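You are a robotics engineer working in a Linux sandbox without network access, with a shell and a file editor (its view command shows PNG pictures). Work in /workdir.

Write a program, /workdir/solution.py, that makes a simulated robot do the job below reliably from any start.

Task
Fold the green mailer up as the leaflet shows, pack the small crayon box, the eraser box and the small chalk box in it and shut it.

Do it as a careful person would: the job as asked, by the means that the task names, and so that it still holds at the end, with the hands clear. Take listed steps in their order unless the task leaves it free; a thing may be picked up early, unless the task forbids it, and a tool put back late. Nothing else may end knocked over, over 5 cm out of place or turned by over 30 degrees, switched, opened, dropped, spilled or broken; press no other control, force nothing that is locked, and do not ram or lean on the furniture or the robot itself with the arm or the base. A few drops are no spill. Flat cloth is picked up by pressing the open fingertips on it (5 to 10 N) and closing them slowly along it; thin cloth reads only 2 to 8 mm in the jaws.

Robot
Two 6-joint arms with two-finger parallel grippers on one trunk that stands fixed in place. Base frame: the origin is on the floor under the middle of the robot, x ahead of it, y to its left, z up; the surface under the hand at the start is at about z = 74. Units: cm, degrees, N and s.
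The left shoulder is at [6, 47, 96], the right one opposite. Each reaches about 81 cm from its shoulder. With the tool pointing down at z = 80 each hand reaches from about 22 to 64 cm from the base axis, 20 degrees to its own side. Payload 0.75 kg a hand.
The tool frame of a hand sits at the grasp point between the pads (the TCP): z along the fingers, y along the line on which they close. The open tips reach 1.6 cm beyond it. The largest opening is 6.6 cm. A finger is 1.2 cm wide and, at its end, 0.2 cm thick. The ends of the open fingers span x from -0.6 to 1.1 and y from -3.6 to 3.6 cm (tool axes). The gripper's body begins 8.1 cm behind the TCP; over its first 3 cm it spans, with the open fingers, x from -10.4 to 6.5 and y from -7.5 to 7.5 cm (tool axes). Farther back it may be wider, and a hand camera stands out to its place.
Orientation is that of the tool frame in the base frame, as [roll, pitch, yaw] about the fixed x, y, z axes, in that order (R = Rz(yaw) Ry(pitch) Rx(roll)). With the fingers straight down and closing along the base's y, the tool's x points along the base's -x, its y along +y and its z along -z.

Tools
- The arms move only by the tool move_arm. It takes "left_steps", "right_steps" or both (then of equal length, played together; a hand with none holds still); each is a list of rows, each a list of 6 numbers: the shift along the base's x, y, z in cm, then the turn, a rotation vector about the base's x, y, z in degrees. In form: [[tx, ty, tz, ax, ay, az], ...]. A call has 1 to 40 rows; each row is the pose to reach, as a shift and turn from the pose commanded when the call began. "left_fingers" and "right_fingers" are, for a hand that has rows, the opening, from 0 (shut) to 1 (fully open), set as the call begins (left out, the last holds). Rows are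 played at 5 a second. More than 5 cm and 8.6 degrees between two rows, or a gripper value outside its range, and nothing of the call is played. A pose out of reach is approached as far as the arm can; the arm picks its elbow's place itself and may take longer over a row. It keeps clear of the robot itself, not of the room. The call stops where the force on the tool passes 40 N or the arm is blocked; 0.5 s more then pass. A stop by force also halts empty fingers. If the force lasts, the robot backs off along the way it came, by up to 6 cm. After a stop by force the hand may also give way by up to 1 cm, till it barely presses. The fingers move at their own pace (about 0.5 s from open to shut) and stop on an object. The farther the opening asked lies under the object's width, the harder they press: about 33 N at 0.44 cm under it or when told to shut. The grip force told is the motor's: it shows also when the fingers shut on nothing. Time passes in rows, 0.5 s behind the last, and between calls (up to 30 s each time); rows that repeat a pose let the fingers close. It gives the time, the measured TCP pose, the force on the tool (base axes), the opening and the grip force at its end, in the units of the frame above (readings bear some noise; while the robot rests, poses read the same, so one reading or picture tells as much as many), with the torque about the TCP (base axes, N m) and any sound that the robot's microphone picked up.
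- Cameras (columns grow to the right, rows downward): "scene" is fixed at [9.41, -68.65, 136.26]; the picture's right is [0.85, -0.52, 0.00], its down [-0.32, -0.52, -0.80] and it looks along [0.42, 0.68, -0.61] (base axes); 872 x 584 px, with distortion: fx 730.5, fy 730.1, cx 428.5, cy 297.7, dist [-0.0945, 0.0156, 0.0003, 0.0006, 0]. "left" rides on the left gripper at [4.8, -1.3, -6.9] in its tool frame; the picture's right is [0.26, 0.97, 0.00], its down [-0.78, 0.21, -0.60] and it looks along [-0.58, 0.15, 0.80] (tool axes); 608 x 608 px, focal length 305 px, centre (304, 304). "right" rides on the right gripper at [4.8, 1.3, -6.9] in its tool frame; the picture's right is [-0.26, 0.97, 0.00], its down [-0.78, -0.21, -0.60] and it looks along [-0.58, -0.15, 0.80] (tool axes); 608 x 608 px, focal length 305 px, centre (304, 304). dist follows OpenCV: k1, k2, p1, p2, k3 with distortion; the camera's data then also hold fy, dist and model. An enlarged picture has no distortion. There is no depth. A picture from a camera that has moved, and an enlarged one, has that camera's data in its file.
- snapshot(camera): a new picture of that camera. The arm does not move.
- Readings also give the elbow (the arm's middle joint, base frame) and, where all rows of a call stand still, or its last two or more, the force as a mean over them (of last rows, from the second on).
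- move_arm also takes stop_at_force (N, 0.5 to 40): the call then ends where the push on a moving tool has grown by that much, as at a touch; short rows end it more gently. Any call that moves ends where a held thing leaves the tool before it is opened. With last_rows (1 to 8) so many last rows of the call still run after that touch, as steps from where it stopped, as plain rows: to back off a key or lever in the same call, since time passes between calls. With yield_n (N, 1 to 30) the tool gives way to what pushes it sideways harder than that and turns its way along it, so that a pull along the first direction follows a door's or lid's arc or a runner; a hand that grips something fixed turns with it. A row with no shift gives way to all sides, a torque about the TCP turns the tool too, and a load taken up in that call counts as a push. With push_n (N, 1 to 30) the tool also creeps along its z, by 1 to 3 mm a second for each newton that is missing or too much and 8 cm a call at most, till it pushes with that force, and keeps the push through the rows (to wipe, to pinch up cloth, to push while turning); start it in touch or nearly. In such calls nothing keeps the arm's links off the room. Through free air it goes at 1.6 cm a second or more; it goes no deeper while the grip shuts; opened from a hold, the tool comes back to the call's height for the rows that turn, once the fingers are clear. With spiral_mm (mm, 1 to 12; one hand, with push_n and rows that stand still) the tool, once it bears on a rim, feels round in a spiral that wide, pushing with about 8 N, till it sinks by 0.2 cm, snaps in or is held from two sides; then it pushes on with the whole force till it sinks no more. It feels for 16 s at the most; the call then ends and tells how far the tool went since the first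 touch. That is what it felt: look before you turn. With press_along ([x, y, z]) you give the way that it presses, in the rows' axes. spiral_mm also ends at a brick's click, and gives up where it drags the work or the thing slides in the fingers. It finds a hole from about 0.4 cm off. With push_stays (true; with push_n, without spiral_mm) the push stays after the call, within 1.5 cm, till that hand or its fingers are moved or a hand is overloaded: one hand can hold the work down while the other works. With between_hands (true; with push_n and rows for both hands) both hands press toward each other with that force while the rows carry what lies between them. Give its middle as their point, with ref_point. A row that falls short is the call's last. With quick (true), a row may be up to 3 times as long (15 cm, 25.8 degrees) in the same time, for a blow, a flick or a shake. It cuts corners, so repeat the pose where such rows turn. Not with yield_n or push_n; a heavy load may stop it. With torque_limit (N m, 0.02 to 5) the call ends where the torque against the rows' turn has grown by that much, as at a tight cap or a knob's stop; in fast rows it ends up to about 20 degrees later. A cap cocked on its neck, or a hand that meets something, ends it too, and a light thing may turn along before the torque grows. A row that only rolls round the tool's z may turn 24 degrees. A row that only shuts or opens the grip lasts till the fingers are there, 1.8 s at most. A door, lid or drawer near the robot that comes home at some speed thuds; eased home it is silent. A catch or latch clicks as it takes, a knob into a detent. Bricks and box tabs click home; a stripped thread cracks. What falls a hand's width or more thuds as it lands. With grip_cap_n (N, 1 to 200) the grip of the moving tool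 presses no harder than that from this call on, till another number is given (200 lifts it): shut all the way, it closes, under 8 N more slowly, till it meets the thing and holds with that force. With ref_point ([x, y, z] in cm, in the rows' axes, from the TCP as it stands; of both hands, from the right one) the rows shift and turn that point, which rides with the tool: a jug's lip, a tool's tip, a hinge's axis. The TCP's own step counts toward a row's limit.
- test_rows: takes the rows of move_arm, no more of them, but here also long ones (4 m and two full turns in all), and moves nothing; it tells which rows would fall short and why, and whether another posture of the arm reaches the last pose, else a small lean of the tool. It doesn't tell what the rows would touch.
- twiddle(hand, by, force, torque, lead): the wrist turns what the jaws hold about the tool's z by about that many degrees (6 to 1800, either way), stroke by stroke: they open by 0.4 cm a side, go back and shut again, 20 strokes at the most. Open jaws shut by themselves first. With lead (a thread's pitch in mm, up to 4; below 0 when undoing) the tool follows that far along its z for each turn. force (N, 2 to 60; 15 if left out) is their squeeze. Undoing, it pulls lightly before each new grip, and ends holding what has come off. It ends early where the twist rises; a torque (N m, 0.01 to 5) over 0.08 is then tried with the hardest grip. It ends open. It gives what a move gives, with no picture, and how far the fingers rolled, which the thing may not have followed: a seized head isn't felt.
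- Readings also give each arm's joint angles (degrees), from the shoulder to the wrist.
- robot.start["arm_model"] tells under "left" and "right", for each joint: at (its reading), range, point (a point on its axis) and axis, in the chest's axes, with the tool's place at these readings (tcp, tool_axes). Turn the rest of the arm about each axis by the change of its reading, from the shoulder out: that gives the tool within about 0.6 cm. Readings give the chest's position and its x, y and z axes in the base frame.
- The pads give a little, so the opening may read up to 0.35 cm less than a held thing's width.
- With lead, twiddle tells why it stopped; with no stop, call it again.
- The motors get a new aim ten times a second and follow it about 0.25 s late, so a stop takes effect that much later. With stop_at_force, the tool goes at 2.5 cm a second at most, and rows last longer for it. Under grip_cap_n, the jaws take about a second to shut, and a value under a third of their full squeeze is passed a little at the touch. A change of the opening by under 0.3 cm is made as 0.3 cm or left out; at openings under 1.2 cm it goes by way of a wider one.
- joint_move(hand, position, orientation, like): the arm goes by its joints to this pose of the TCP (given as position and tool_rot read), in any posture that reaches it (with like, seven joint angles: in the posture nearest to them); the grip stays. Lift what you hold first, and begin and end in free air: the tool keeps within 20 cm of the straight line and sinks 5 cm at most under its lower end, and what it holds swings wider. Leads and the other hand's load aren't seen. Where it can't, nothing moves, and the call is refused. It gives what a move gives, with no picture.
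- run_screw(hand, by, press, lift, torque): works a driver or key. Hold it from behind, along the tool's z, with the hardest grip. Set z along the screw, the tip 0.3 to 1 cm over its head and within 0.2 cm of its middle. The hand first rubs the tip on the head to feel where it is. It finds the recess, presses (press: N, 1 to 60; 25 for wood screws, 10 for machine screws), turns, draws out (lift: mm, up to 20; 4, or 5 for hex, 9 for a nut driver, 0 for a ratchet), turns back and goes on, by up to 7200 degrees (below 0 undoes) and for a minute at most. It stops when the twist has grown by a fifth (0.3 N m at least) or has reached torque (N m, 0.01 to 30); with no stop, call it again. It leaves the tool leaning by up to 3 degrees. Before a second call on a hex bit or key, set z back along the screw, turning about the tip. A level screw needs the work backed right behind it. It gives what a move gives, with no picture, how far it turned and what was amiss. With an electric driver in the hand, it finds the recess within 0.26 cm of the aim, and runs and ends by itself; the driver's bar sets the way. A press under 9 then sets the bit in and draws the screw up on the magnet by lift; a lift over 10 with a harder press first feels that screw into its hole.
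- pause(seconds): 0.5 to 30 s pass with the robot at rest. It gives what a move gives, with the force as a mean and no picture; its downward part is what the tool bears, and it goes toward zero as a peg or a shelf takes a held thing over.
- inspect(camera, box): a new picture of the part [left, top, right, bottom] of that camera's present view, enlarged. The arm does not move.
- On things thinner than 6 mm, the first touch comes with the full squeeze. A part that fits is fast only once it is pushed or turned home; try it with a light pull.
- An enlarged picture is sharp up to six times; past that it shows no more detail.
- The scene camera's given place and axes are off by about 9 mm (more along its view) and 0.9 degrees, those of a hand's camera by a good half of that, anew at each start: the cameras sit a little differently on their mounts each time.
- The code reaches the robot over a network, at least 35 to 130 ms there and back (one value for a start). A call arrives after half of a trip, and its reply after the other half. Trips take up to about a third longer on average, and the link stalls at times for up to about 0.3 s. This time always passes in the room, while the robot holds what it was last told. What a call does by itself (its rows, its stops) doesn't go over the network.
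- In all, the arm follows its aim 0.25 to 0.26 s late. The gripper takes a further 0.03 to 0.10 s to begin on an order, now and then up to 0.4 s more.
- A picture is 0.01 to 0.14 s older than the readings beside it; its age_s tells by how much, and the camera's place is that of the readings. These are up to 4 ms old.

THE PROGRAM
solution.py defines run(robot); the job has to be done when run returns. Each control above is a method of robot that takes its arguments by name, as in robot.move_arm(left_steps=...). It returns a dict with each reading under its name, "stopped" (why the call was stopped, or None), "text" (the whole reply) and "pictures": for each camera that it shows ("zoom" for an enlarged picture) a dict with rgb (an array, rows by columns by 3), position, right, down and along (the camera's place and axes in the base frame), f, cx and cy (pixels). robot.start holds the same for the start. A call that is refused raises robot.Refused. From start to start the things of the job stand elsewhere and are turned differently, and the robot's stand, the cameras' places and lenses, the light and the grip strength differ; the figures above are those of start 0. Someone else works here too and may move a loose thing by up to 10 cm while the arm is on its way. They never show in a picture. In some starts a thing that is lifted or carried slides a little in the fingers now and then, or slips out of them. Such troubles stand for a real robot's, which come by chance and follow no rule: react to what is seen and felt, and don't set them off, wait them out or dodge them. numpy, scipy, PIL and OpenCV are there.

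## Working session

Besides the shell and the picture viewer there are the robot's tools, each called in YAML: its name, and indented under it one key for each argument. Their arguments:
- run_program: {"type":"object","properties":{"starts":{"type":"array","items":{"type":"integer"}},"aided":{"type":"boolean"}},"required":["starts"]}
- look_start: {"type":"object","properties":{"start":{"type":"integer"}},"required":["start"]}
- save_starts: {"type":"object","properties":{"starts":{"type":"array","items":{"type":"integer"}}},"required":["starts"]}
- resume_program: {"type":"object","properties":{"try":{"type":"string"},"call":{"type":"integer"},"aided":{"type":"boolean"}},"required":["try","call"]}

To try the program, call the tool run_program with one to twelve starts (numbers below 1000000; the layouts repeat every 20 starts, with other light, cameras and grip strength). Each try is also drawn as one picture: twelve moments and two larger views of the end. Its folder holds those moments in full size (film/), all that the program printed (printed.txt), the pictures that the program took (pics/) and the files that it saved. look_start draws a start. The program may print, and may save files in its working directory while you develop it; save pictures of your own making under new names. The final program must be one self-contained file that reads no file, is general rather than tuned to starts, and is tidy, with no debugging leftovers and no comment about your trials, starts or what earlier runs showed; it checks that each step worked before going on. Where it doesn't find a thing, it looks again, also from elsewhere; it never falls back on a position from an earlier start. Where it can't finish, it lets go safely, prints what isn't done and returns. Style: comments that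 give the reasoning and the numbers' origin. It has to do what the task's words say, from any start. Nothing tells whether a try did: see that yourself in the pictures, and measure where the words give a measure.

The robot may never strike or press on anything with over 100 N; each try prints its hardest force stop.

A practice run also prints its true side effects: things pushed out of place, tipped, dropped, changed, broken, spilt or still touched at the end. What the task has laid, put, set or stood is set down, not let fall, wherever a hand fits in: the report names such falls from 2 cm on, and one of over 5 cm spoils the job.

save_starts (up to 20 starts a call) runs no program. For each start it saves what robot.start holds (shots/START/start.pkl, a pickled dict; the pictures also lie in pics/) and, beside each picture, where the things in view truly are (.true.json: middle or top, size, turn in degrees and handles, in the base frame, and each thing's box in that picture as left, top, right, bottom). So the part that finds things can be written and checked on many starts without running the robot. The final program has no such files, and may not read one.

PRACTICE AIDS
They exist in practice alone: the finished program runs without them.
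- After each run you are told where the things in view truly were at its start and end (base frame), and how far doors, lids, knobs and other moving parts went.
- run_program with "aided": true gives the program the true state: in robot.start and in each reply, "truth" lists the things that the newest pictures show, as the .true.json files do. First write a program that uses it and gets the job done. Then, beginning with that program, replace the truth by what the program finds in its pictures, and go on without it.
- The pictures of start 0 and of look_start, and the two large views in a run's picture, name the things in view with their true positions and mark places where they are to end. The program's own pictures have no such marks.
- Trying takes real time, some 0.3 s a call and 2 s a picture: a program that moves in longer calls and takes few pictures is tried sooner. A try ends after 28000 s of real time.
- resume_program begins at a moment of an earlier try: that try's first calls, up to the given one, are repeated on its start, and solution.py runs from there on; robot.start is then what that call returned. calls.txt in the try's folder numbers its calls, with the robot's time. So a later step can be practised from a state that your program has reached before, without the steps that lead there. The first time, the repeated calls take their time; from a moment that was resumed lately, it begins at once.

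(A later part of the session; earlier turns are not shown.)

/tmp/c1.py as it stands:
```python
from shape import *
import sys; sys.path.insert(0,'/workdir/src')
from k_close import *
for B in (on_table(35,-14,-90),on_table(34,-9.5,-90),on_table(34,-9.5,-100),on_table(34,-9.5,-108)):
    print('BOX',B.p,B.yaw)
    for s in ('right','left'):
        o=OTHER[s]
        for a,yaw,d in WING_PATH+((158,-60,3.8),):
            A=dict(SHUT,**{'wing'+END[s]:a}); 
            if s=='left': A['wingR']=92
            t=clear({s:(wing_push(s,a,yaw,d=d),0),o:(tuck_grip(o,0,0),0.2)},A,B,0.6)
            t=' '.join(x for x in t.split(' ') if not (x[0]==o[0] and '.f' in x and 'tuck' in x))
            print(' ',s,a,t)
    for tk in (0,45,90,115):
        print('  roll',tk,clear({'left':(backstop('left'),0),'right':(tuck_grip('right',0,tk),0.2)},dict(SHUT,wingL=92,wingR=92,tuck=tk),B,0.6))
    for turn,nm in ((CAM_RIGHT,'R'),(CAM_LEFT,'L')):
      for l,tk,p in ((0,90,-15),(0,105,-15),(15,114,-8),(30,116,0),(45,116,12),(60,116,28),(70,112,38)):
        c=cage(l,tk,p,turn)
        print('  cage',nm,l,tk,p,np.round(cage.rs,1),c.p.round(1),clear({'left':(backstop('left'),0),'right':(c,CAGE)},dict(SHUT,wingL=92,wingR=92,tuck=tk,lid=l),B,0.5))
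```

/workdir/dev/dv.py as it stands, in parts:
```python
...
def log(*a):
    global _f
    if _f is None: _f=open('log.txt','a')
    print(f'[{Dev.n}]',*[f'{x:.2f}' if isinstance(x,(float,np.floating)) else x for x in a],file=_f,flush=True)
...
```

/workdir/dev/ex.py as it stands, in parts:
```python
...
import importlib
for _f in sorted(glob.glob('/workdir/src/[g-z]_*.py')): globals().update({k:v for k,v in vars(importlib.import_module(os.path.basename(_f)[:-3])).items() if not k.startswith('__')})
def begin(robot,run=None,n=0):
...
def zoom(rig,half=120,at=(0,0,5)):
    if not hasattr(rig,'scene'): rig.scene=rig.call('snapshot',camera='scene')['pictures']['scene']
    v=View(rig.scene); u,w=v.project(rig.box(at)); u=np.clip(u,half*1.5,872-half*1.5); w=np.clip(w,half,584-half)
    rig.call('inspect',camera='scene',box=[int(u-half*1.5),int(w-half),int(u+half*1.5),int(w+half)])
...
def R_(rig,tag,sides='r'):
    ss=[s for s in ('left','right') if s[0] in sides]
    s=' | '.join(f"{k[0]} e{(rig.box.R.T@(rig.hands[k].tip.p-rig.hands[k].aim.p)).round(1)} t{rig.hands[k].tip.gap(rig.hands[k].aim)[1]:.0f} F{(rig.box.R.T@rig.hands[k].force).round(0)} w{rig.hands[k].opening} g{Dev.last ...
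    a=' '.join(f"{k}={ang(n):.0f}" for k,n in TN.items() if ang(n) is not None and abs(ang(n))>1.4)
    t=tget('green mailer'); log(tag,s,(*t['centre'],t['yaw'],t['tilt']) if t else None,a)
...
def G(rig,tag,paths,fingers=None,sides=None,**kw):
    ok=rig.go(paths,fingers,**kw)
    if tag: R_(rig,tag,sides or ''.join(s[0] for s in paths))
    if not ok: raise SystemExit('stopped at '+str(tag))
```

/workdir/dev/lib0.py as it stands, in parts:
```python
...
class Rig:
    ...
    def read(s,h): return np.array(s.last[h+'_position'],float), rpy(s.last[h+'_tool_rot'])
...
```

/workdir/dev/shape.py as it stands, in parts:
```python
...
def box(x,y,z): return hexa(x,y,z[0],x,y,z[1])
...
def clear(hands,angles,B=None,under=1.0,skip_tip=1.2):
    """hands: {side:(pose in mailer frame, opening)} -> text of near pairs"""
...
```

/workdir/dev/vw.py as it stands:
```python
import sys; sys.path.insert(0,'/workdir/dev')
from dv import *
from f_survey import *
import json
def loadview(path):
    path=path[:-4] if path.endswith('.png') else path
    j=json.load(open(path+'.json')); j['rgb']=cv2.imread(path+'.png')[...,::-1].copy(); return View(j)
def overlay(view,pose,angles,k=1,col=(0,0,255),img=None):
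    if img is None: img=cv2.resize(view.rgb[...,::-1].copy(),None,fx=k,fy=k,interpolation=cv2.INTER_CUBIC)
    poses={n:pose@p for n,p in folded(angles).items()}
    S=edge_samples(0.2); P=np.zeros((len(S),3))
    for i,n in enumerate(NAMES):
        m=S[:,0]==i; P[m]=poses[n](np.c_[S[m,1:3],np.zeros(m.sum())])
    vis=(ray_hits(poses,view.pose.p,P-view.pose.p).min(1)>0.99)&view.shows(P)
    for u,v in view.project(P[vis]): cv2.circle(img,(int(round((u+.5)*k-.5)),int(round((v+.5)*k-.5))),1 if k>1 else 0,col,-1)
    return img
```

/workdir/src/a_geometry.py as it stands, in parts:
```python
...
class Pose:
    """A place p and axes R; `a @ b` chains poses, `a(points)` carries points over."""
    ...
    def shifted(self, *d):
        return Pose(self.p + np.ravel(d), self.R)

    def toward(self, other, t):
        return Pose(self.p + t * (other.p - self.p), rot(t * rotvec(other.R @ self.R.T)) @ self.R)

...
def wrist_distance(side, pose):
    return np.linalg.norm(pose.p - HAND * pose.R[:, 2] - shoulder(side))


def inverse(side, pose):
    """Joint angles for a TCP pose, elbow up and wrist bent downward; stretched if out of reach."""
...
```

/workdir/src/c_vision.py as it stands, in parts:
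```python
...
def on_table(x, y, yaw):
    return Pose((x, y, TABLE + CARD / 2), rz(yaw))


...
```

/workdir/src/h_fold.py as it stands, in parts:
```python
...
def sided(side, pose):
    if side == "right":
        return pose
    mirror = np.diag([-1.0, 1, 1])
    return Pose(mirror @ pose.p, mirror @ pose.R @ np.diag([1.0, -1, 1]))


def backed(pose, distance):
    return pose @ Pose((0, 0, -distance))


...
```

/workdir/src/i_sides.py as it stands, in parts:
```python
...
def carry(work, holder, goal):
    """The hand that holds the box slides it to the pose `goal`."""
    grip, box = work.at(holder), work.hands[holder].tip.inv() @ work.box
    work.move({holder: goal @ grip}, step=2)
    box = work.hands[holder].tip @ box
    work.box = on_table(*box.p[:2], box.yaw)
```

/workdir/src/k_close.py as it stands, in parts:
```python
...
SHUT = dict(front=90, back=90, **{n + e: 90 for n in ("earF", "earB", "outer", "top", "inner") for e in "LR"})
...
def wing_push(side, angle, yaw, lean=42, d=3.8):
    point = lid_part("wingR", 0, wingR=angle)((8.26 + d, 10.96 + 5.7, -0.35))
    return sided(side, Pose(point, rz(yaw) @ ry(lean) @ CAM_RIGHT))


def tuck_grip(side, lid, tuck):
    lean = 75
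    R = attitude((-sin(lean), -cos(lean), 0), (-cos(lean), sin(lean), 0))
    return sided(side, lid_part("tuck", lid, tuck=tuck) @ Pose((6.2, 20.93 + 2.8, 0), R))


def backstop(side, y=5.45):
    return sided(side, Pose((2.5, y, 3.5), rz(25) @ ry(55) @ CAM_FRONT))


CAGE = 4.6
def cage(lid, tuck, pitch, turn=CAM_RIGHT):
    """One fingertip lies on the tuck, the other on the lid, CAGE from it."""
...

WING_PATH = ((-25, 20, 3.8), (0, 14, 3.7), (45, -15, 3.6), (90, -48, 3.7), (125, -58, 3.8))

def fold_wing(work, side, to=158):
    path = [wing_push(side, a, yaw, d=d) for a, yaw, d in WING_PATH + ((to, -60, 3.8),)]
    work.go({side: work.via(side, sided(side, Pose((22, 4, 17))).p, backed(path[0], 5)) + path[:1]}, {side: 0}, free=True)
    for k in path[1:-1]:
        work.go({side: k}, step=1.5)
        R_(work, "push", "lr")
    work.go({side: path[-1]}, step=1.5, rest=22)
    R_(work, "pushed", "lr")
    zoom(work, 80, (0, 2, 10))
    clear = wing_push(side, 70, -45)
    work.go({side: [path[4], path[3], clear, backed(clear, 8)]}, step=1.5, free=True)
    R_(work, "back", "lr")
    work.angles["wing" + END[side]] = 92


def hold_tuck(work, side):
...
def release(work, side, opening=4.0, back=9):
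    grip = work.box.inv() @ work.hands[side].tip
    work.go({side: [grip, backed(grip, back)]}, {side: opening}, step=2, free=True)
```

```bash
cd /workdir; sed -i "s/if not (x\[0\]==o\[0\]/if x and not (x[0]==o[0]/" /tmp/c1.py; dev/py /tmp/c1.py
```

```text
BOX [ 35.   -14.    74.14] -90.0
  right -25 r.f-1-wingR:0.3 r.f+1-wingR:-0.1
  right 0 r.f-1-wingR:0.4 r.f+1-wingR:-0.1
  right 45 r.f-1-wingR:0.4 r.f+1-wingR:-0.1
  right 90 r.f-1-wingR:0.4 r.f+1-wingR:-0.1 r REACH d26 q[ 1. 142. 143. 6. -147.]
  right 125 r.f-1-wingR:0.4 r.f+1-wingR:0.1 r REACH d27 q[ 4. 138. -107. 9. 117.]
  right 158 r.f-1-wingR:0.3 r.f+1-wingR:0.3 r REACH d30 q[ 7. 133. -94. 11. 107.]
  left -25 l.f-1-wingL:-0.1 l.f+1-wingL:0.3
  left 0 l.f-1-wingL:-0.1 l.f+1-wingL:0.4
  left 45 l.f-1-wingL:-0.1 l.f+1-wingL:0.4
  left 90 l.f-1-wingL:-0.1 l.f+1-wingL:0.4
  left 125 l.f-1-wingL:0.1 l.f+1-wingL:0.4
  left 158 l.f-1-wingL:0.3 l.f+1-wingL:0.3
  roll 0 l.f-1-back:-0.1 l.f-1-lid:-0.1 l.f-1-wingL:0.4 l.c-1-lid:-0.0 l.c-1-wingL:0.6 l.f+1-back:-0.1 l.f+1-lid:0.4 l.rail-lid:-0.1 l.rail-tuck:0.2 l.rail-wingL:0.6 l REACH d60 q[78. 23. 57. 67.  2.] r.f-1-tuck:0.1 r.f+1-tuck:0.1
  roll 45 l.f-1-back:-0.1 l.f-1-lid:-0.1 l.f-1-wingL:0.4 l.c-1-lid:-0.0 l.c-1-wingL:0.6 l.f+1-back:-0.1 l.f+1-lid:0.4 l.rail-lid:-0.1 l.rail-tuck:0.2 l.rail-wingL:0.6 l REACH d60 q[78. 23. 57. 67.  2.] r.f-1-tuck:0.1 r.f+1-tuck:0.1
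  roll 90 l.f-1-back:-0.1 l.f-1-lid:-0.1 l.f-1-wingL:0.4 l.c-1-lid:-0.0 l.c-1-wingL:0.6 l.f+1-back:-0.1 l.f+1-lid:0.4 l.rail-lid:-0.1 l.rail-tuck:0.2 l.rail-wingL:0.6 l REACH d60 q[78. 23. 57. 67.  2.] r.f-1-tuck:0.1 r.f-1-wingR:0.3 r.f+1-tuck:0.1
  roll 115 l.f-1-back:-0.1 l.f-1-lid:-0.1 l.f-1-wingL:0.4 l.c-1-lid:-0.0 l.c-1-wingL:0.6 l.f+1-back:-0.1 l.f+1-lid:0.4 l.rail-lid:-0.1 l.rail-tuck:0.2 l.rail-wingL:0.6 l REACH d60 q[78. 23. 57. 67.  2.] r.f-1-tuck:0.1 r.f-1-wingR:-0.1 r.f+1-tuck:0.1 r.f+1-wingR:0.4
  cage R 0 90 -15 [4.3 1.1] [ 0.   3.1 15.3] l.f-1-back:-0.1 l.f-1-lid:-0.1 l.f-1-wingL:0.4 l.c-1-lid:-0.0 l.f+1-back:-0.1 l.f+1-lid:0.4 l.rail-lid:-0.1 l.rail-tuck:0.2 l REACH d60 q[78. 23. 57. 67.  2.] r.f-1-lid:0.4 hands:4.0
  cage R 0 105 -15 [4.4 2.2] [ 0.   3.1 14.2] l.f-1-back:-0.1 l.f-1-lid:-0.1 l.f-1-wingL:0.4 l.c-1-lid:-0.0 l.f+1-back:-0.1 l.f+1-lid:0.4 l.rail-lid:-0.1 l.rail-tuck:0.2 l REACH d60 q[78. 23. 57. 67.  2.] r.f-1-lid:0.4 hands:3.3
  cage R 15 114 -8 [4.4 3.5] [ 0.   1.3 12.4] l.f-1-back:-0.1 l.f-1-lid:-0.1 l.f+1-back:-0.1 l.f+1-lid:0.4 l REACH d60 q[78. 23. 57. 67.  2.] hands:3.5
  cage R 30 116 0 [4.2 4. ] [ 0. -0. 11.] l.f-1-back:-0.1 l.f-1-lid:-0.1 l.f+1-back:-0.1 l.f+1-lid:0.4 l REACH d60 q[78. 23. 57. 67.  2.] hands:3.8
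  cage R 45 116 12 [4.1 4.2] [ 0.  -1.1  9.5] l.f-1-back:-0.1 l.f-1-lid:-0.1 l.f+1-back:-0.1 l.f+1-lid:0.4 l REACH d60 q[78. 23. 57. 67.  2.]
  cage R 60 116 28 [4.1 4.1] [ 0.  -1.9  7.8] l.f-1-back:-0.1 l.f-1-lid:-0.1 l.f+1-back:-0.1 l.f+1-lid:0.4 l REACH d60 q[78. 23. 57. 67.  2.]
  cage R 70 112 38 [4.  3.8] [ 0.  -2.4  6.6] l.f-1-back:-0.1 l.f-1-lid:-0.1 l.f+1-back:-0.1 l REACH d60 q[78. 23. 57. 67.  2.] r.f+1-front:0.3
  cage L 0 90 -15 [4.3 1.1] [ 0.   3.1 15.3] l.f-1-back:-0.1 l.f-1-lid:-0.1 l.f-1-wingL:0.4 l.c-1-lid:-0.0 l.f+1-back:-0.1 l.f+1-lid:0.4 l.rail-lid:-0.1 l.rail-tuck:0.2 l REACH d60 q[78. 23. 57. 67.  2.] r.f+1-lid:0.4
  cage L 0 105 -15 [4.4 2.2] [ 0.   3.1 14.2] l.f-1-back:-0.1 l.f-1-lid:-0.1 l.f-1-wingL:0.4 l.c-1-lid:-0.0 l.f+1-back:-0.1 l.f+1-lid:0.4 l.rail-lid:-0.1 l.rail-tuck:0.2 l REACH d60 q[78. 23. 57. 67.  2.] r.f+1-lid:0.4 hands:3.7
  cage L 15 114 -8 [4.4 3.5] [ 0.   1.3 12.4] l.f-1-back:-0.1 l.f-1-lid:-0.1 l.f+1-back:-0.1 l.f+1-lid:0.4 l REACH d60 q[78. 23. 57. 67.  2.]
  cage L 30 116 0 [4.2 4. ] [ 0. -0. 11.] l.f-1-back:-0.1 l.f-1-lid:-0.1 l.f+1-back:-0.1 l.f+1-lid:0.4 l REACH d60 q[78. 23. 57. 67.  2.]
  cage L 45 116 12 [4.1 4.2] [ 0.  -1.1  9.5] l.f-1-back:-0.1 l.f-1-lid:-0.1 l.f+1-back:-0.1 l.f+1-lid:0.4 l REACH d60 q[78. 23. 57. 67.  2.]
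  cage L 60 116 28 [4.1 4.1] [ 0.  -1.9  7.8] l.f-1-back:-0.1 l.f-1-lid:-0.1 l.f+1-back:-0.1 l.f+1-lid:0.4 l REACH d60 q[78. 23. 57. 67.  2.] r REACH d37 q[  19.  116.  -42.   39. -176.]
  cage L 70 112 38 [4.  3.8] [ 0.  -2.4  6.6] l.f-1-back:-0.1 l.f-1-lid:-0.1 l.f+1-back:-0.1 l REACH d60 q[78. 23. 57. 67.  2.] r.f-1-front:0.3
BOX [34.   -9.5  74.14] -90.0
  right -25 r.f-1-wingR:0.3 r.f+1-wingR:-0.1
  right 0 r.f-1-wingR:0.4 r.f+1-wingR:-0.1
  right 45 r.f-1-wingR:0.4 r.f+1-wingR:-0.1
  right 90 r.f-1-wingR:0.4 r.f+1-wingR:-0.1 r REACH d28 q[ 4. 137. -143. 4. 146.]
  right 125 r.f-1-wingR:0.4 r.f+1-wingR:0.1 r REACH d30 q[ 8. 132. -89. 14. 105.]
  right 158 r.f-1-wingR:0.3 r.f+1-wingR:0.3 r REACH d32 q[ 11. 127. -81. 16. 98.]
  left -25 l.f-1-wingL:-0.1 l.f+1-wingL:0.3
  left 0 l.f-1-wingL:-0.1 l.f+1-wingL:0.4
  left 45 l.f-1-wingL:-0.1 l.f+1-wingL:0.4
  left 90 l.f-1-wingL:-0.1 l.f+1-wingL:0.4
  left 125 l.f-1-wingL:0.1 l.f+1-wingL:0.4
  left 158 l.f-1-wingL:0.3 l.f+1-wingL:0.3
  roll 0 l.f-1-back:-0.1 l.f-1-lid:-0.1 l.f-1-wingL:0.4 l.c-1-lid:-0.0 l.c-1-wingL:0.6 l.f+1-back:-0.1 l.f+1-lid:0.4 l.rail-lid:-0.1 l.rail-tuck:0.2 l.rail-wingL:0.6 r.f-1-tuck:0.1 r.f+1-tuck:0.1
  roll 45 l.f-1-back:-0.1 l.f-1-lid:-0.1 l.f-1-wingL:0.4 l.c-1-lid:-0.0 l.c-1-wingL:0.6 l.f+1-back:-0.1 l.f+1-lid:0.4 l.rail-lid:-0.1 l.rail-tuck:0.2 l.rail-wingL:0.6 r.f-1-tuck:0.1 r.f+1-tuck:0.1
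  roll 90 l.f-1-back:-0.1 l.f-1-lid:-0.1 l.f-1-wingL:0.4 l.c-1-lid:-0.0 l.c-1-wingL:0.6 l.f+1-back:-0.1 l.f+1-lid:0.4 l.rail-lid:-0.1 l.rail-tuck:0.2 l.rail-wingL:0.6 r.f-1-tuck:0.1 r.f-1-wingR:0.3 r.f+1-tuck:0.1
  roll 115 l.f-1-back:-0.1 l.f-1-lid:-0.1 l.f-1-wingL:0.4 l.c-1-lid:-0.0 l.c-1-wingL:0.6 l.f+1-back:-0.1 l.f+1-lid:0.4 l.rail-lid:-0.1 l.rail-tuck:0.2 l.rail-wingL:0.6 r.f-1-tuck:0.1 r.f-1-wingR:-0.1 r.f+1-tuck:0.1 r.f+1-wingR:0.4
  cage R 0 90 -15 [4.3 1.1] [ 0.   3.1 15.3] l.f-1-back:-0.1 l.f-1-lid:-0.1 l.f-1-wingL:0.4 l.c-1-lid:-0.0 l.f+1-back:-0.1 l.f+1-lid:0.4 l.rail-lid:-0.1 l.rail-tuck:0.2 r.f-1-lid:0.4 hands:4.0
  cage R 0 105 -15 [4.4 2.2] [ 0.   3.1 14.2] l.f-1-back:-0.1 l.f-1-lid:-0.1 l.f-1-wingL:0.4 l.c-1-lid:-0.0 l.f+1-back:-0.1 l.f+1-lid:0.4 l.rail-lid:-0.1 l.rail-tuck:0.2 r.f-1-lid:0.4 hands:3.3
  cage R 15 114 -8 [4.4 3.5] [ 0.   1.3 12.4] l.f-1-back:-0.1 l.f-1-lid:-0.1 l.f+1-back:-0.1 l.f+1-lid:0.4 hands:3.5
  cage R 30 116 0 [4.2 4. ] [ 0. -0. 11.] l.f-1-back:-0.1 l.f-1-lid:-0.1 l.f+1-back:-0.1 l.f+1-lid:0.4 hands:3.8
  cage R 45 116 12 [4.1 4.2] [ 0.  -1.1  9.5] l.f-1-back:-0.1 l.f-1-lid:-0.1 l.f+1-back:-0.1 l.f+1-lid:0.4
  cage R 60 116 28 [4.1 4.1] [ 0.  -1.9  7.8] l.f-1-back:-0.1 l.f-1-lid:-0.1 l.f+1-back:-0.1 l.f+1-lid:0.4
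  cage R 70 112 38 [4.  3.8] [ 0.  -2.4  6.6] l.f-1-back:-0.1 l.f-1-lid:-0.1 l.f+1-back:-0.1 r.f+1-front:0.3
  cage L 0 90 -15 [4.3 1.1] [ 0.   3.1 15.3] l.f-1-back:-0.1 l.f-1-lid:-0.1 l.f-1-wingL:0.4 l.c-1-lid:-0.0 l.f+1-back:-0.1 l.f+1-lid:0.4 l.rail-lid:-0.1 l.rail-tuck:0.2 r.f+1-lid:0.4
  cage L 0 105 -15 [4.4 2.2] [ 0.   3.1 14.2] l.f-1-back:-0.1 l.f-1-lid:-0.1 l.f-1-wingL:0.4 l.c-1-lid:-0.0 l.f+1-back:-0.1 l.f+1-lid:0.4 l.rail-lid:-0.1 l.rail-tuck:0.2 r.f+1-lid:0.4 hands:3.7
  cage L 15 114 -8 [4.4 3.5] [ 0.   1.3 12.4] l.f-1-back:-0.1 l.f-1-lid:-0.1 l.f+1-back:-0.1 l.f+1-lid:0.4
  cage L 30 116 0 [4.2 4. ] [ 0. -0. 11.] l.f-1-back:-0.1 l.f-1-lid:-0.1 l.f+1-back:-0.1 l.f+1-lid:0.4
  cage L 45 116 12 [4.1 4.2] [ 0.  -1.1  9.5] l.f-1-back:-0.1 l.f-1-lid:-0.1 l.f+1-back:-0.1 l.f+1-lid:0.4
  cage L 60 116 28 [4.1 4.1] [ 0.  -1.9  7.8] l.f-1-back:-0.1 l.f-1-lid:-0.1 l.f+1-back:-0.1 l.f+1-lid:0.4 r REACH d41 q[  24.  107.  -39.   44. -176.]
  cage L 70 112 38 [4.  3.8] [ 0.  -2.4  6.6] l.f-1-back:-0.1 l.f-1-lid:-0.1 l.f+1-back:-0.1 r.f-1-front:0.3
BOX [34.   -9.5  74.14] -100.0
  right -25 r.f-1-wingR:0.3 r.f+1-wingR:-0.1
  right 0 r.f-1-wingR:0.4 r.f+1-wingR:-0.1
  right 45 r.f-1-wingR:0.4 r.f+1-wingR:-0.1
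  right 90 r.f-1-wingR:0.4 r.f+1-wingR:-0.1 r REACH d27 q[ 4. 138. -97. 14. 113.]
  right 125 r.f-1-wingR:0.4 r.f+1-wingR:0.1
  right 158 r.f-1-wingR:0.3 r.f+1-wingR:0.3
  left -25 l.f-1-wingL:-0.1 l.f+1-wingL:0.3
  left 0 l.f-1-wingL:-0.1 l.f+1-wingL:0.4
  left 45 l.f-1-wingL:-0.1 l.f+1-wingL:0.4
  left 90 l.f-1-wingL:-0.1 l.f+1-wingL:0.4 l REACH d44 q[ 27. 99. -23. 13. 27.]
  left 125 l.f-1-wingL:0.1 l.f+1-wingL:0.4
  left 158 l.f-1-wingL:0.3 l.f+1-wingL:0.3
  roll 0 l.f-1-back:-0.1 l.f-1-lid:-0.1 l.f-1-wingL:0.4 l.c-1-lid:-0.0 l.c-1-wingL:0.6 l.f+1-back:-0.1 l.f+1-lid:0.4 l.rail-lid:-0.1 l.rail-tuck:0.2 l.rail-wingL:0.6 l REACH d60 q[80. 21. 56. 78. -4.] r.f-1-tuck:0.1 r.f+1-tuck:0.1
  roll 45 l.f-1-back:-0.1 l.f-1-lid:-0.1 l.f-1-wingL:0.4 l.c-1-lid:-0.0 l.c-1-wingL:0.6 l.f+1-back:-0.1 l.f+1-lid:0.4 l.rail-lid:-0.1 l.rail-tuck:0.2 l.rail-wingL:0.6 l REACH d60 q[80. 21. 56. 78. -4.] r.f-1-tuck:0.1 r.f+1-tuck:0.1
  roll 90 l.f-1-back:-0.1 l.f-1-lid:-0.1 l.f-1-wingL:0.4 l.c-1-lid:-0.0 l.c-1-wingL:0.6 l.f+1-back:-0.1 l.f+1-lid:0.4 l.rail-lid:-0.1 l.rail-tuck:0.2 l.rail-wingL:0.6 l REACH d60 q[80. 21. 56. 78. -4.] r.f-1-tuck:0.1 r.f-1-wingR:0.3 r.f+1-tuck:0.1
  roll 115 l.f-1-back:-0.1 l.f-1-lid:-0.1 l.f-1-wingL:0.4 l.c-1-lid:-0.0 l.c-1-wingL:0.6 l.f+1-back:-0.1 l.f+1-lid:0.4 l.rail-lid:-0.1 l.rail-tuck:0.2 l.rail-wingL:0.6 l REACH d60 q[80. 21. 56. 78. -4.] r.f-1-tuck:0.1 r.f-1-wingR:-0.1 r.f+1-tuck:0.1 r.f+1-wingR:0.4
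  cage R 0 90 -15 [4.3 1.1] [ 0.   3.1 15.3] l.f-1-back:-0.1 l.f-1-lid:-0.1 l.f-1-wingL:0.4 l.c-1-lid:-0.0 l.f+1-back:-0.1 l.f+1-lid:0.4 l.rail-lid:-0.1 l.rail-tuck:0.2 l REACH d60 q[80. 21. 56. 78. -4.] r.f-1-lid:0.4 hands:4.0
  cage R 0 105 -15 [4.4 2.2] [ 0.   3.1 14.2] l.f-1-back:-0.1 l.f-1-lid:-0.1 l.f-1-wingL:0.4 l.c-1-lid:-0.0 l.f+1-back:-0.1 l.f+1-lid:0.4 l.rail-lid:-0.1 l.rail-tuck:0.2 l REACH d60 q[80. 21. 56. 78. -4.] r.f-1-lid:0.4 hands:3.3
  cage R 15 114 -8 [4.4 3.5] [ 0.   1.3 12.4] l.f-1-back:-0.1 l.f-1-lid:-0.1 l.f+1-back:-0.1 l.f+1-lid:0.4 l REACH d60 q[80. 21. 56. 78. -4.] hands:3.5
  cage R 30 116 0 [4.2 4. ] [ 0. -0. 11.] l.f-1-back:-0.1 l.f-1-lid:-0.1 l.f+1-back:-0.1 l.f+1-lid:0.4 l REACH d60 q[80. 21. 56. 78. -4.] hands:3.8
  cage R 45 116 12 [4.1 4.2] [ 0.  -1.1  9.5] l.f-1-back:-0.1 l.f-1-lid:-0.1 l.f+1-back:-0.1 l.f+1-lid:0.4 l REACH d60 q[80. 21. 56. 78. -4.]
  cage R 60 116 28 [4.1 4.1] [ 0.  -1.9  7.8] l.f-1-back:-0.1 l.f-1-lid:-0.1 l.f+1-back:-0.1 l.f+1-lid:0.4 l REACH d60 q[80. 21. 56. 78. -4.]
  cage R 70 112 38 [4.  3.8] [ 0.  -2.4  6.6] l.f-1-back:-0.1 l.f-1-lid:-0.1 l.f+1-back:-0.1 l REACH d60 q[80. 21. 56. 78. -4.] r.f+1-front:0.3
  cage L 0 90 -15 [4.3 1.1] [ 0.   3.1 15.3] l.f-1-back:-0.1 l.f-1-lid:-0.1 l.f-1-wingL:0.4 l.c-1-lid:-0.0 l.f+1-back:-0.1 l.f+1-lid:0.4 l.rail-lid:-0.1 l.rail-tuck:0.2 l REACH d60 q[80. 21. 56. 78. -4.] r.f+1-lid:0.4
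  cage L 0 105 -15 [4.4 2.2] [ 0.   3.1 14.2] l.f-1-back:-0.1 l.f-1-lid:-0.1 l.f-1-wingL:0.4 l.c-1-lid:-0.0 l.f+1-back:-0.1 l.f+1-lid:0.4 l.rail-lid:-0.1 l.rail-tuck:0.2 l REACH d60 q[80. 21. 56. 78. -4.] r.f+1-lid:0.4 hands:3.7
  cage L 15 114 -8 [4.4 3.5] [ 0.   1.3 12.4] l.f-1-back:-0.1 l.f-1-lid:-0.1 l.f+1-back:-0.1 l.f+1-lid:0.4 l REACH d60 q[80. 21. 56. 78. -4.]
  cage L 30 116 0 [4.2 4. ] [ 0. -0. 11.] l.f-1-back:-0.1 l.f-1-lid:-0.1 l.f+1-back:-0.1 l.f+1-lid:0.4 l REACH d60 q[80. 21. 56. 78. -4.]
  cage L 45 116 12 [4.1 4.2] [ 0.  -1.1  9.5] l.f-1-back:-0.1 l.f-1-lid:-0.1 l.f+1-back:-0.1 l.f+1-lid:0.4 l REACH d60 q[80. 21. 56. 78. -4.] r REACH d45 q[ 26.  95. -14.  56. 167.]
  cage L 60 116 28 [4.1 4.1] [ 0.  -1.9  7.8] l.f-1-back:-0.1 l.f-1-lid:-0.1 l.f+1-back:-0.1 l.f+1-lid:0.4 l REACH d60 q[80. 21. 56. 78. -4.] r REACH d43 q[  27.  102.  -36.   51. -169.]
  cage L 70 112 38 [4.  3.8] [ 0.  -2.4  6.6] l.f-1-back:-0.1 l.f-1-lid:-0.1 l.f+1-back:-0.1 l REACH d60 q[80. 21. 56. 78. -4.] r.f-1-front:0.3
BOX [34.   -9.5  74.14] -108.0
  right -25 r.f-1-wingR:0.3 r.f+1-wingR:-0.1
  right 0 r.f-1-wingR:0.4 r.f+1-wingR:-0.1
  right 45 r.f-1-wingR:0.4 r.f+1-wingR:-0.1 r REACH d25 q[ 0. 143. 102. 14. -119.]
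  right 90 r.f-1-wingR:0.4 r.f+1-wingR:-0.1
  right 125 r.f-1-wingR:0.4 r.f+1-wingR:0.1
  right 158 r.f-1-wingR:0.3 r.f+1-wingR:0.3
  left -25 l.f-1-wingL:-0.1 l.f+1-wingL:0.3 l REACH d60 q[ 64. 29. 42. 88. -92.]
  left 0 l.f-1-wingL:-0.1 l.f+1-wingL:0.4
  left 45 l.f-1-wingL:-0.1 l.f+1-wingL:0.4
  left 90 l.f-1-wingL:-0.1 l.f+1-wingL:0.4 l REACH d45 q[ 29. 97. 13. 13. -16.]
  left 125 l.f-1-wingL:0.1 l.f+1-wingL:0.4 l REACH d46 q[ 32. 91. -25. 17. 32.]
  left 158 l.f-1-wingL:0.3 l.f+1-wingL:0.3
  roll 0 l.f-1-back:-0.1 l.f-1-lid:-0.1 l.f-1-wingL:0.4 l.c-1-lid:-0.0 l.c-1-wingL:0.6 l.f+1-back:-0.1 l.f+1-lid:0.4 l.rail-lid:-0.1 l.rail-tuck:0.2 l.rail-wingL:0.6 l REACH d64 q[84. 11. 55. 87. -4.] r.f-1-tuck:0.1 r.f+1-tuck:0.1
  roll 45 l.f-1-back:-0.1 l.f-1-lid:-0.1 l.f-1-wingL:0.4 l.c-1-lid:-0.0 l.c-1-wingL:0.6 l.f+1-back:-0.1 l.f+1-lid:0.4 l.rail-lid:-0.1 l.rail-tuck:0.2 l.rail-wingL:0.6 l REACH d64 q[84. 11. 55. 87. -4.] r.f-1-tuck:0.1 r.f+1-tuck:0.1
  roll 90 l.f-1-back:-0.1 l.f-1-lid:-0.1 l.f-1-wingL:0.4 l.c-1-lid:-0.0 l.c-1-wingL:0.6 l.f+1-back:-0.1 l.f+1-lid:0.4 l.rail-lid:-0.1 l.rail-tuck:0.2 l.rail-wingL:0.6 l REACH d64 q[84. 11. 55. 87. -4.] r.f-1-tuck:0.1 r.f-1-wingR:0.3 r.f+1-tuck:0.1
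  roll 115 l.f-1-back:-0.1 l.f-1-lid:-0.1 l.f-1-wingL:0.4 l.c-1-lid:-0.0 l.c-1-wingL:0.6 l.f+1-back:-0.1 l.f+1-lid:0.4 l.rail-lid:-0.1 l.rail-tuck:0.2 l.rail-wingL:0.6 l REACH d64 q[84. 11. 55. 87. -4.] r.f-1-tuck:0.1 r.f-1-wingR:-0.1 r.f+1-tuck:0.1 r.f+1-wingR:0.4
  cage R 0 90 -15 [4.3 1.1] [ 0.   3.1 15.3] l.f-1-back:-0.1 l.f-1-lid:-0.1 l.f-1-wingL:0.4 l.c-1-lid:-0.0 l.f+1-back:-0.1 l.f+1-lid:0.4 l.rail-lid:-0.1 l.rail-tuck:0.2 l REACH d64 q[84. 11. 55. 87. -4.] r.f-1-lid:0.4 hands:4.0
  cage R 0 105 -15 [4.4 2.2] [ 0.   3.1 14.2] l.f-1-back:-0.1 l.f-1-lid:-0.1 l.f-1-wingL:0.4 l.c-1-lid:-0.0 l.f+1-back:-0.1 l.f+1-lid:0.4 l.rail-lid:-0.1 l.rail-tuck:0.2 l REACH d64 q[84. 11. 55. 87. -4.] r.f-1-lid:0.4 hands:3.3
  cage R 15 114 -8 [4.4 3.5] [ 0.   1.3 12.4] l.f-1-back:-0.1 l.f-1-lid:-0.1 l.f+1-back:-0.1 l.f+1-lid:0.4 l REACH d64 q[84. 11. 55. 87. -4.] hands:3.5
  cage R 30 116 0 [4.2 4. ] [ 0. -0. 11.] l.f-1-back:-0.1 l.f-1-lid:-0.1 l.f+1-back:-0.1 l.f+1-lid:0.4 l REACH d64 q[84. 11. 55. 87. -4.] hands:3.8
  cage R 45 116 12 [4.1 4.2] [ 0.  -1.1  9.5] l.f-1-back:-0.1 l.f-1-lid:-0.1 l.f+1-back:-0.1 l.f+1-lid:0.4 l REACH d64 q[84. 11. 55. 87. -4.]
  cage R 60 116 28 [4.1 4.1] [ 0.  -1.9  7.8] l.f-1-back:-0.1 l.f-1-lid:-0.1 l.f+1-back:-0.1 l.f+1-lid:0.4 l REACH d64 q[84. 11. 55. 87. -4.]
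  cage R 70 112 38 [4.  3.8] [ 0.  -2.4  6.6] l.f-1-back:-0.1 l.f-1-lid:-0.1 l.f+1-back:-0.1 l REACH d64 q[84. 11. 55. 87. -4.] r.f+1-front:0.3
  cage L 0 90 -15 [4.3 1.1] [ 0.   3.1 15.3] l.f-1-back:-0.1 l.f-1-lid:-0.1 l.f-1-wingL:0.4 l.c-1-lid:-0.0 l.f+1-back:-0.1 l.f+1-lid:0.4 l.rail-lid:-0.1 l.rail-tuck:0.2 l REACH d64 q[84. 11. 55. 87. -4.] r.f+1-lid:0.4
  cage L 0 105 -15 [4.4 2.2] [ 0.   3.1 14.2] l.f-1-back:-0.1 l.f-1-lid:-0.1 l.f-1-wingL:0.4 l.c-1-lid:-0.0 l.f+1-back:-0.1 l.f+1-lid:0.4 l.rail-lid:-0.1 l.rail-tuck:0.2 l REACH d64 q[84. 11. 55. 87. -4.] r.f+1-lid:0.4 hands:3.7
  cage L 15 114 -8 [4.4 3.5] [ 0.   1.3 12.4] l.f-1-back:-0.1 l.f-1-lid:-0.1 l.f+1-back:-0.1 l.f+1-lid:0.4 l REACH d64 q[84. 11. 55. 87. -4.]
  cage L 30 116 0 [4.2 4. ] [ 0. -0. 11.] l.f-1-back:-0.1 l.f-1-lid:-0.1 l.f+1-back:-0.1 l.f+1-lid:0.4 l REACH d64 q[84. 11. 55. 87. -4.] r REACH d48 q[ 28.  87.   0.  65. 161.]
  cage L 45 116 12 [4.1 4.2] [ 0.  -1.1  9.5] l.f-1-back:-0.1 l.f-1-lid:-0.1 l.f+1-back:-0.1 l.f+1-lid:0.4 l REACH d64 q[84. 11. 55. 87. -4.] r REACH d46 q[ 27.  93. -14.  58. 175.]
  cage L 60 116 28 [4.1 4.1] [ 0.  -1.9  7.8] l.f-1-back:-0.1 l.f-1-lid:-0.1 l.f+1-back:-0.1 l.f+1-lid:0.4 l REACH d64 q[84. 11. 55. 87. -4.] r REACH d44 q[  30.   97.  -34.   56. -164.]
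  cage L 70 112 38 [4.  3.8] [ 0.  -2.4  6.6] l.f-1-back:-0.1 l.f-1-lid:-0.1 l.f+1-back:-0.1 l REACH d64 q[84. 11. 55. 87. -4.] r.f-1-front:0.3
```

```bash
cd /workdir; python3 - <<'EOF'
import re
p='src/k_close.py'; s=open(p).read()
s=s.replace('''def backstop(side, y=5.45):
    return sided(side, Pose((2.5, y, 3.5), rz(25) @ ry(55) @ CAM_FRONT))''','''def backstop(side, y=5.75):
    return sided(side, Pose((2.5, y, 3.2), rz(42) @ ry(57) @ CAM_FRONT))''')
s=s.replace("((-25, 20, 3.8), (0, 14, 3.7), (45, -15, 3.6), (90, -48, 3.7), (125, -58, 3.8))","((-25, 20, 3.8), (0, 18, 3.8), (35, 8, 3.9), (65, -2, 4.0), (95, -12, 4.0), (125, -24, 3.9))")
s=s.replace("((to, -60, 3.8),)","((to, -35, 3.8),)")
s=s.replace('''    for k in path[1:-1]:
        work.go({side: k}, step=1.5)
        R_(work, "push", "lr")
    work.go({side: path[-1]}, step=1.5, rest=22)''','''    lag = np.zeros(3)
    for k in path[2:-1]:
        work.go({side: [path[1]] * (k is path[2]) + [k.shifted(lag)]}, step=1.5)
        lag = work.box.R.T @ (work.hands[side].aim.p - work.hands[side].tip.p)
        lag *= min(1, 1.2 / np.linalg.norm(lag))
        R_(work, "push", "lr")
    work.go({side: path[-1].shifted(lag)}, step=1.5, rest=22)''')
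s=s.replace("clear = wing_push(side, 70, -45)","clear = wing_push(side, 70, -5)").replace("[path[4], path[3], clear","[path[5], path[4], clear")
open(p,'w').write(s)
EOF
cat > /tmp/c1.py <<'EOF'
from shape import *
import sys; sys.path.insert(0,'/workdir/src')
from k_close import *
def f(t,drop): 
    import re
    for d in drop: t=re.sub(r'[lr]\.f[-+]1-%s\w*:\S+ ?'%d,'',t)
    return t
for B in (on_table(32,-10,-75),on_table(33,-10,-82)):
    print('BOX',B.p,B.yaw)
    for s in ('right','left'):
        o=OTHER[s]
        for a,yaw,d in WING_PATH+((158,-35,3.8),):
            A=dict(SHUT,**{'wing'+END[s]:a}); 
            t=f(clear({s:(wing_push(s,a,yaw,d=d),0),o:(tuck_grip(o,0,0),0.2)},A,B,0.6),('wing','tuck'))
            if t: print(' ',s,a,t)
    print(' back',clear({'left':(backstop('left'),0)},dict(SHUT,wingL=92,wingR=92),B,0.6))
    for tk in (0,45,90,105):
        t=f(clear({'right':(tuck_grip('right',0,tk),0.2)},dict(SHUT,wingL=92,wingR=92,tuck=tk),B,0.6),('tuck',))
        if t: print('  roll',tk,t)
    for turn,nm in ((CAM_RIGHT,'R'),):
      for l,tk,p in ((0,90,-15),(0,105,-15),(15,114,-8),(30,116,0),(45,116,12),(60,116,28),(70,112,38)):
        c=cage(l,tk,p,turn)
        t=f(clear({'left':(backstop('left'),0),'right':(c,CAGE)},dict(SHUT,wingL=92,wingR=92,tuck=tk,lid=l),B,0.5),('back','lid'))
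        if t: print('  cage',nm,l,tk,p,t)
EOF
dev/py /tmp/c1.py
```

```text
BOX [ 32.   -10.    74.14] -75.0
  left 65 l REACH d39 q[ 21. 110.  53.  13. -64.] 
  left 95 l REACH d41 q[ 23. 106.   1.   8.  -1.] 
  left 125 l REACH d43 q[ 27. 100. -41.  16.  51.] 
 back l.f-1-back:0.3 l.f+1-back:0.6
  roll 90 r.f-1-wingR:0.3 
  roll 105 r.f-1-wingR:-0.1 
  cage R 0 105 -15 hands:3.5
  cage R 15 114 -8 hands:4.0
  cage R 70 112 38 r.f+1-front:0.3
BOX [ 33.   -10.    74.14] -82.0
  right 158 r REACH d32 q[ 11. 127.  81.  16. -99.] 
  left 95 l REACH d42 q[ 25. 103.  39.  13. -47.] 
  left 125 l REACH d44 q[ 28.  99. -13.  12.  16.] 
 back l.f-1-back:0.3 l.f+1-back:0.6 l REACH d58 q[ 69.  44.  61.  71. -16.]
  roll 90 r.f-1-wingR:0.3 
  roll 105 r.f-1-wingR:-0.1 
  cage R 0 90 -15 l REACH d58 q[ 69.  44.  61.  71. -16.] 
  cage R 0 105 -15 l REACH d58 q[ 69.  44.  61.  71. -16.] hands:3.5
  cage R 15 114 -8 l REACH d58 q[ 69.  44.  61.  71. -16.] hands:4.0
  cage R 30 116 0 l REACH d58 q[ 69.  44.  61.  71. -16.]
  cage R 45 116 12 l REACH d58 q[ 69.  44.  61.  71. -16.]
  cage R 60 116 28 l REACH d58 q[ 69.  44.  61.  71. -16.]
  cage R 70 112 38 l REACH d58 q[ 69.  44.  61.  71. -16.] r.f+1-front:0.3
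```

```bash
cd /workdir; cat >> dev/shape.py <<'EOF'
def reach(side,B,poses,n=4):
    """min q4, max wrist distance, max |q3|,|q5| along a path"""
    Q=[];D=[]
    for a,b in zip(poses,poses[1:]+poses[-1:]):
        for t in np.arange(n)/n:
            tool=B@a.toward(b,t)@NOMINAL_TIP.inv(); Q.append(inverse(side,tool)); D.append(wrist_distance(side,tool))
    Q=np.array(Q); return f'q4 {Q[:,4].min():.0f}-{Q[:,4].max():.0f} d{max(D):.0f} q3 {abs(Q[:,3]).max():.0f} q5 {abs(Q[:,5]).max():.0f}'
EOF
cat > /tmp/c1.py <<'EOF'
from shape import *
import sys; sys.path.insert(0,'/workdir/src')
from k_close import *
for b in ((35,-14,-90),(34,-10,-90),(34,-10,-100),(34,-10,-108),(36,-12,-98)):
    B=on_table(*b); print(b)
    for s in ('right','left'):
        print('  ',s,'wing',reach(s,B,[wing_push(s,a,yaw,d=d) for a,yaw,d in WING_PATH+((158,-35,3.8),)]),'| tuck',reach(s,B,[backed(tuck_grip(s,0,0),8),tuck_grip(s,0,0)]))
B=on_table(32,-10,-75)
print('roll',reach('right',B,[tuck_grip('right',0,t) for t in (0,45,90,110)]))
EOF
dev/py /tmp/c1.py
```

```text
(35, -14, -90)
   right wing q4 14-68 d42 q3 90 q5 124 | tuck q4 72-81 d35 q3 88 q5 41
   left wing q4 19-62 d55 q3 49 q5 89 | tuck q4 45-52 d48 q3 105 q5 54
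(34, -10, -90)
   right wing q4 9-64 d42 q3 89 q5 121 | tuck q4 68-76 d35 q3 94 q5 41
   left wing q4 14-59 d52 q3 55 q5 96 | tuck q4 49-56 d45 q3 107 q5 49
(34, -10, -100)
   right wing q4 2-56 d37 q3 147 q5 148 | tuck q4 62-70 d30 q3 106 q5 36
   left wing q4 18-73 d56 q3 52 q5 97 | tuck q4 57-64 d49 q3 94 q5 59
(34, -10, -108)
   right wing q4 3-49 d34 q3 175 q5 175 | tuck q4 59-65 d26 q3 119 q5 31
   left wing q4 24-89 d60 q3 50 q5 96 | tuck q4 65-72 d53 q3 85 q5 66
(36, -12, -98)
   right wing q4 5-60 d40 q3 103 q5 121 | tuck q4 66-74 d32 q3 99 q5 38
   left wing q4 22-75 d58 q3 49 q5 92 | tuck q4 55-62 d51 q3 93 q5 62
roll q4 73-90 d40 q3 108 q5 93
```

```bash
cd /workdir; cat > solution.py <<'EOF'
import sys; sys.path.insert(0,'/workdir/dev')
from ex import *
def run(robot):
    rig=begin(robot,'050',259)
    rig.angles.update(SHUT,lid=0)
    rig.go({'left':Pose((-22,0,14),rig.at('left').R)},free=True)
    carry(rig,'right',on_table(34,-10,-102)); R_(rig,'carried')
    release(rig,'right')
    hold_tuck(rig,'right')
    fold_wing(rig,'left')
    hold_tuck(rig,'left')
    release(rig,'right')
    carry(rig,'left',on_table(33,-11,-76)); R_(rig,'carried','l')
    fold_wing(rig,'right')
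    hold_tuck(rig,'right')
    release(rig,'left')
    s='left'
    G(rig,'pre',{s:rig.via(s,(-20,6,10),backstop(s,7.5).shifted(-8,0,0))+[backstop(s,7.0)]},{s:0},free=True)
    G(rig,'stop',{s:backstop(s)},step=1,sides='lr')
    s='right'
    for t in ((20,45),(70,90),(108,)):
        G(rig,'roll',{s:[tuck_grip(s,0,t).shifted(0,0,-0.3) for t in t]},step=2,rest=20*(len(t)==1),sides='lr')
    zoom(rig,80,(0,2,10))
    G(rig,'unroll',{s:[tuck_grip(s,0,t) for t in (90,70)]},step=2)
    release(rig,s,2.0)
    zoom(rig,80,(0,2,10)); R_(rig,'end','lr')
EOF
cat > dev/lg <<'EOF'
#!/bin/bash
cd /workdir/runs; d=$(ls -d [0-9]* | tail -1); [ -n "$2" ] && d=$(ls -d $2*); echo $d; sed 's/  */ /g; s/\[ /[/g; s/ \]/]/g; s/np.float64//g; s/\. / /g; s/\.\]/]/g' $d/log.txt | cut -c1-${1:-230}
EOF
cat > dev/ls <<'EOF'
#!/bin/bash
/workdir/dev/lg 400 $2 | sed -E 's/ (ear|outer|top|inner)[A-Z]+=-?[0-9]+//g; s/ (front|back)=(89|90|91)//g' | cut -c1-${1:-200}
EOF
chmod +x dev/ls
```

```text
(no output)
```

resume_program:
  try: "050_start2"
  call: 259
  aided: true

```text
start 2: the program ran to its end; ended at 830 s after 47 calls; force stops 0; side effects: none; picture: runs/055_start2/film.png
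truly, at the start (base frame, cm): green mailer middle [34.3, -12.4, 74.1], turned -92.0 degrees; small crayon box middle [48.3, 23.2, 75.2], turned -99.0 degrees; green mailer inside top [34.7, -12.4, 74.3], turned -92.0 degrees; eraser box middle [39.9, 25.0, 75.2], turned -99.0 degrees; small chalk box middle [32.1, 26.8, 75.2], turned -99.0 degrees; green mailer left front ear middle [26.8, -0.9, 74.1], turned to -0.0 degrees (shut 90.0, open 0.0); green mailer front wall middle [26.3, -12.2, 74.1], turned to 0.0 degrees (shut 90.0, open 0.0); green mailer left outer wall middle [34.7, -0.1, 74.1], turned to -0.0 degrees (shut 90.0, open 0.0); green mailer left wall top middle [34.8, 3.1, 74.1], turned to -0.0 degrees (shut 90.0, open 0.0); green mailer left inner wall middle [34.9, 6.2, 74.1], turned to -0.0 degrees (shut 90.0, open 0.0); green mailer left back ear middle [42.6, -1.4, 74.1], turned to 0.0 degrees (shut 90.0, open 0.0); green mailer back wall middle [42.4, -12.6, 74.1], turned to -0.0 degrees (shut 90.0, open 0.0); green mailer right front ear middle [26.1, -23.4, 74.1], turned to -0.0 degrees (shut 90.0, open 0.0); green mailer right outer wall middle [34.0, -24.6, 74.1], turned to -0.0 degrees (shut 90.0, open 0.0); supply tray middle [39.9, 25.0, 74.5], turned -102.0 degrees; green mailer right wall top middle [33.9, -27.9, 74.1], turned to -0.0 degrees (shut 90.0, open 0.0)
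truly, at the end (base frame, cm): green mailer middle [32.9, -11.3, 74.1], turned -72.0 degrees; small crayon box middle [48.3, 23.2, 75.2], turned -99.0 degrees; green mailer inside top [33.2, -11.2, 74.3], turned -72.0 degrees; eraser box middle [40.7, 25.0, 75.2], turned -98.0 degrees; small chalk box middle [37.0, 26.9, 75.2], turned -98.0 degrees; green mailer back wall middle [37.7, -9.7, 77.1], turned to 90.3 degrees (shut 90.0, open 0.0); green mailer left back ear middle [32.9, -1.8, 76.9], turned to 89.4 degrees (shut 90.0, open 0.0); green mailer lid middle [37.6, -9.8, 84.9], turned to 1.6 degrees (shut 90.0, open 0.0); green mailer left inner wall middle [30.2, -3.1, 77.1], turned to 85.4 degrees (shut 90.0, open 0.0); green mailer left lid wing middle [33.1, -2.6, 84.9], turned to 89.6 degrees (shut 90.0, open 0.0); green mailer left wall top middle [30.1, -2.7, 79.9], turned to 93.9 degrees (shut 90.0, open 0.0); green mailer left outer wall middle [30.0, -2.4, 77.1], turned to 89.5 degrees (shut 90.0, open 0.0); green mailer right lid wing middle [38.0, -18.0, 84.9], turned to 95.6 degrees (shut 90.0, open 0.0); green mailer left front ear middle [27.3, -3.6, 76.9], turned to 89.4 degrees (shut 90.0, open 0.0); green mailer front wall middle [27.9, -12.9, 77.0], turned to 89.6 degrees (shut 90.0, open 0.0); green mailer right back ear middle [38.4, -19.0, 76.9], turned to 89.5 degrees (shut 90.0, open 0.0)
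truly, parts that move: green mailer left front ear turns from 90 (shut) to 0 (open) degrees: -0 at the start, -0 to 89.4 on the way, 89.4 at the end; green mailer front wall turns from 90 (shut) to 0 (open) degrees: 0 at the start, 0 to 89.6 on the way, 89.6 at the end; green mailer left outer wall turns from 90 (shut) to 0 (open) degrees: -0 at the start, -0 to 89.5 on the way, 89.5 at the end; green mailer left wall top turns from 90 (shut) to 0 (open) degrees: -0 at the start, -0 to 94.1 on the way, 93.9 at the end; green mailer left inner wall turns from 90 (shut) to 0 (open) degrees: -0 at the start, -0 to 85.4 on the way, 85.4 at the end; green mailer left back ear turns from 90 (shut) to 0 (open) degrees: 0 at the start, 0 to 89.4 on the way, 89.4 at the end; green mailer back wall turns from 90 (shut) to 0 (open) degrees: -0 at the start, -0 to 90.5 on the way, 90.3 at the end; green mailer right front ear turns from 90 (shut) to 0 (open) degrees: -0 at the start, -0 to 89.4 on the way, 89.4 at the end
```

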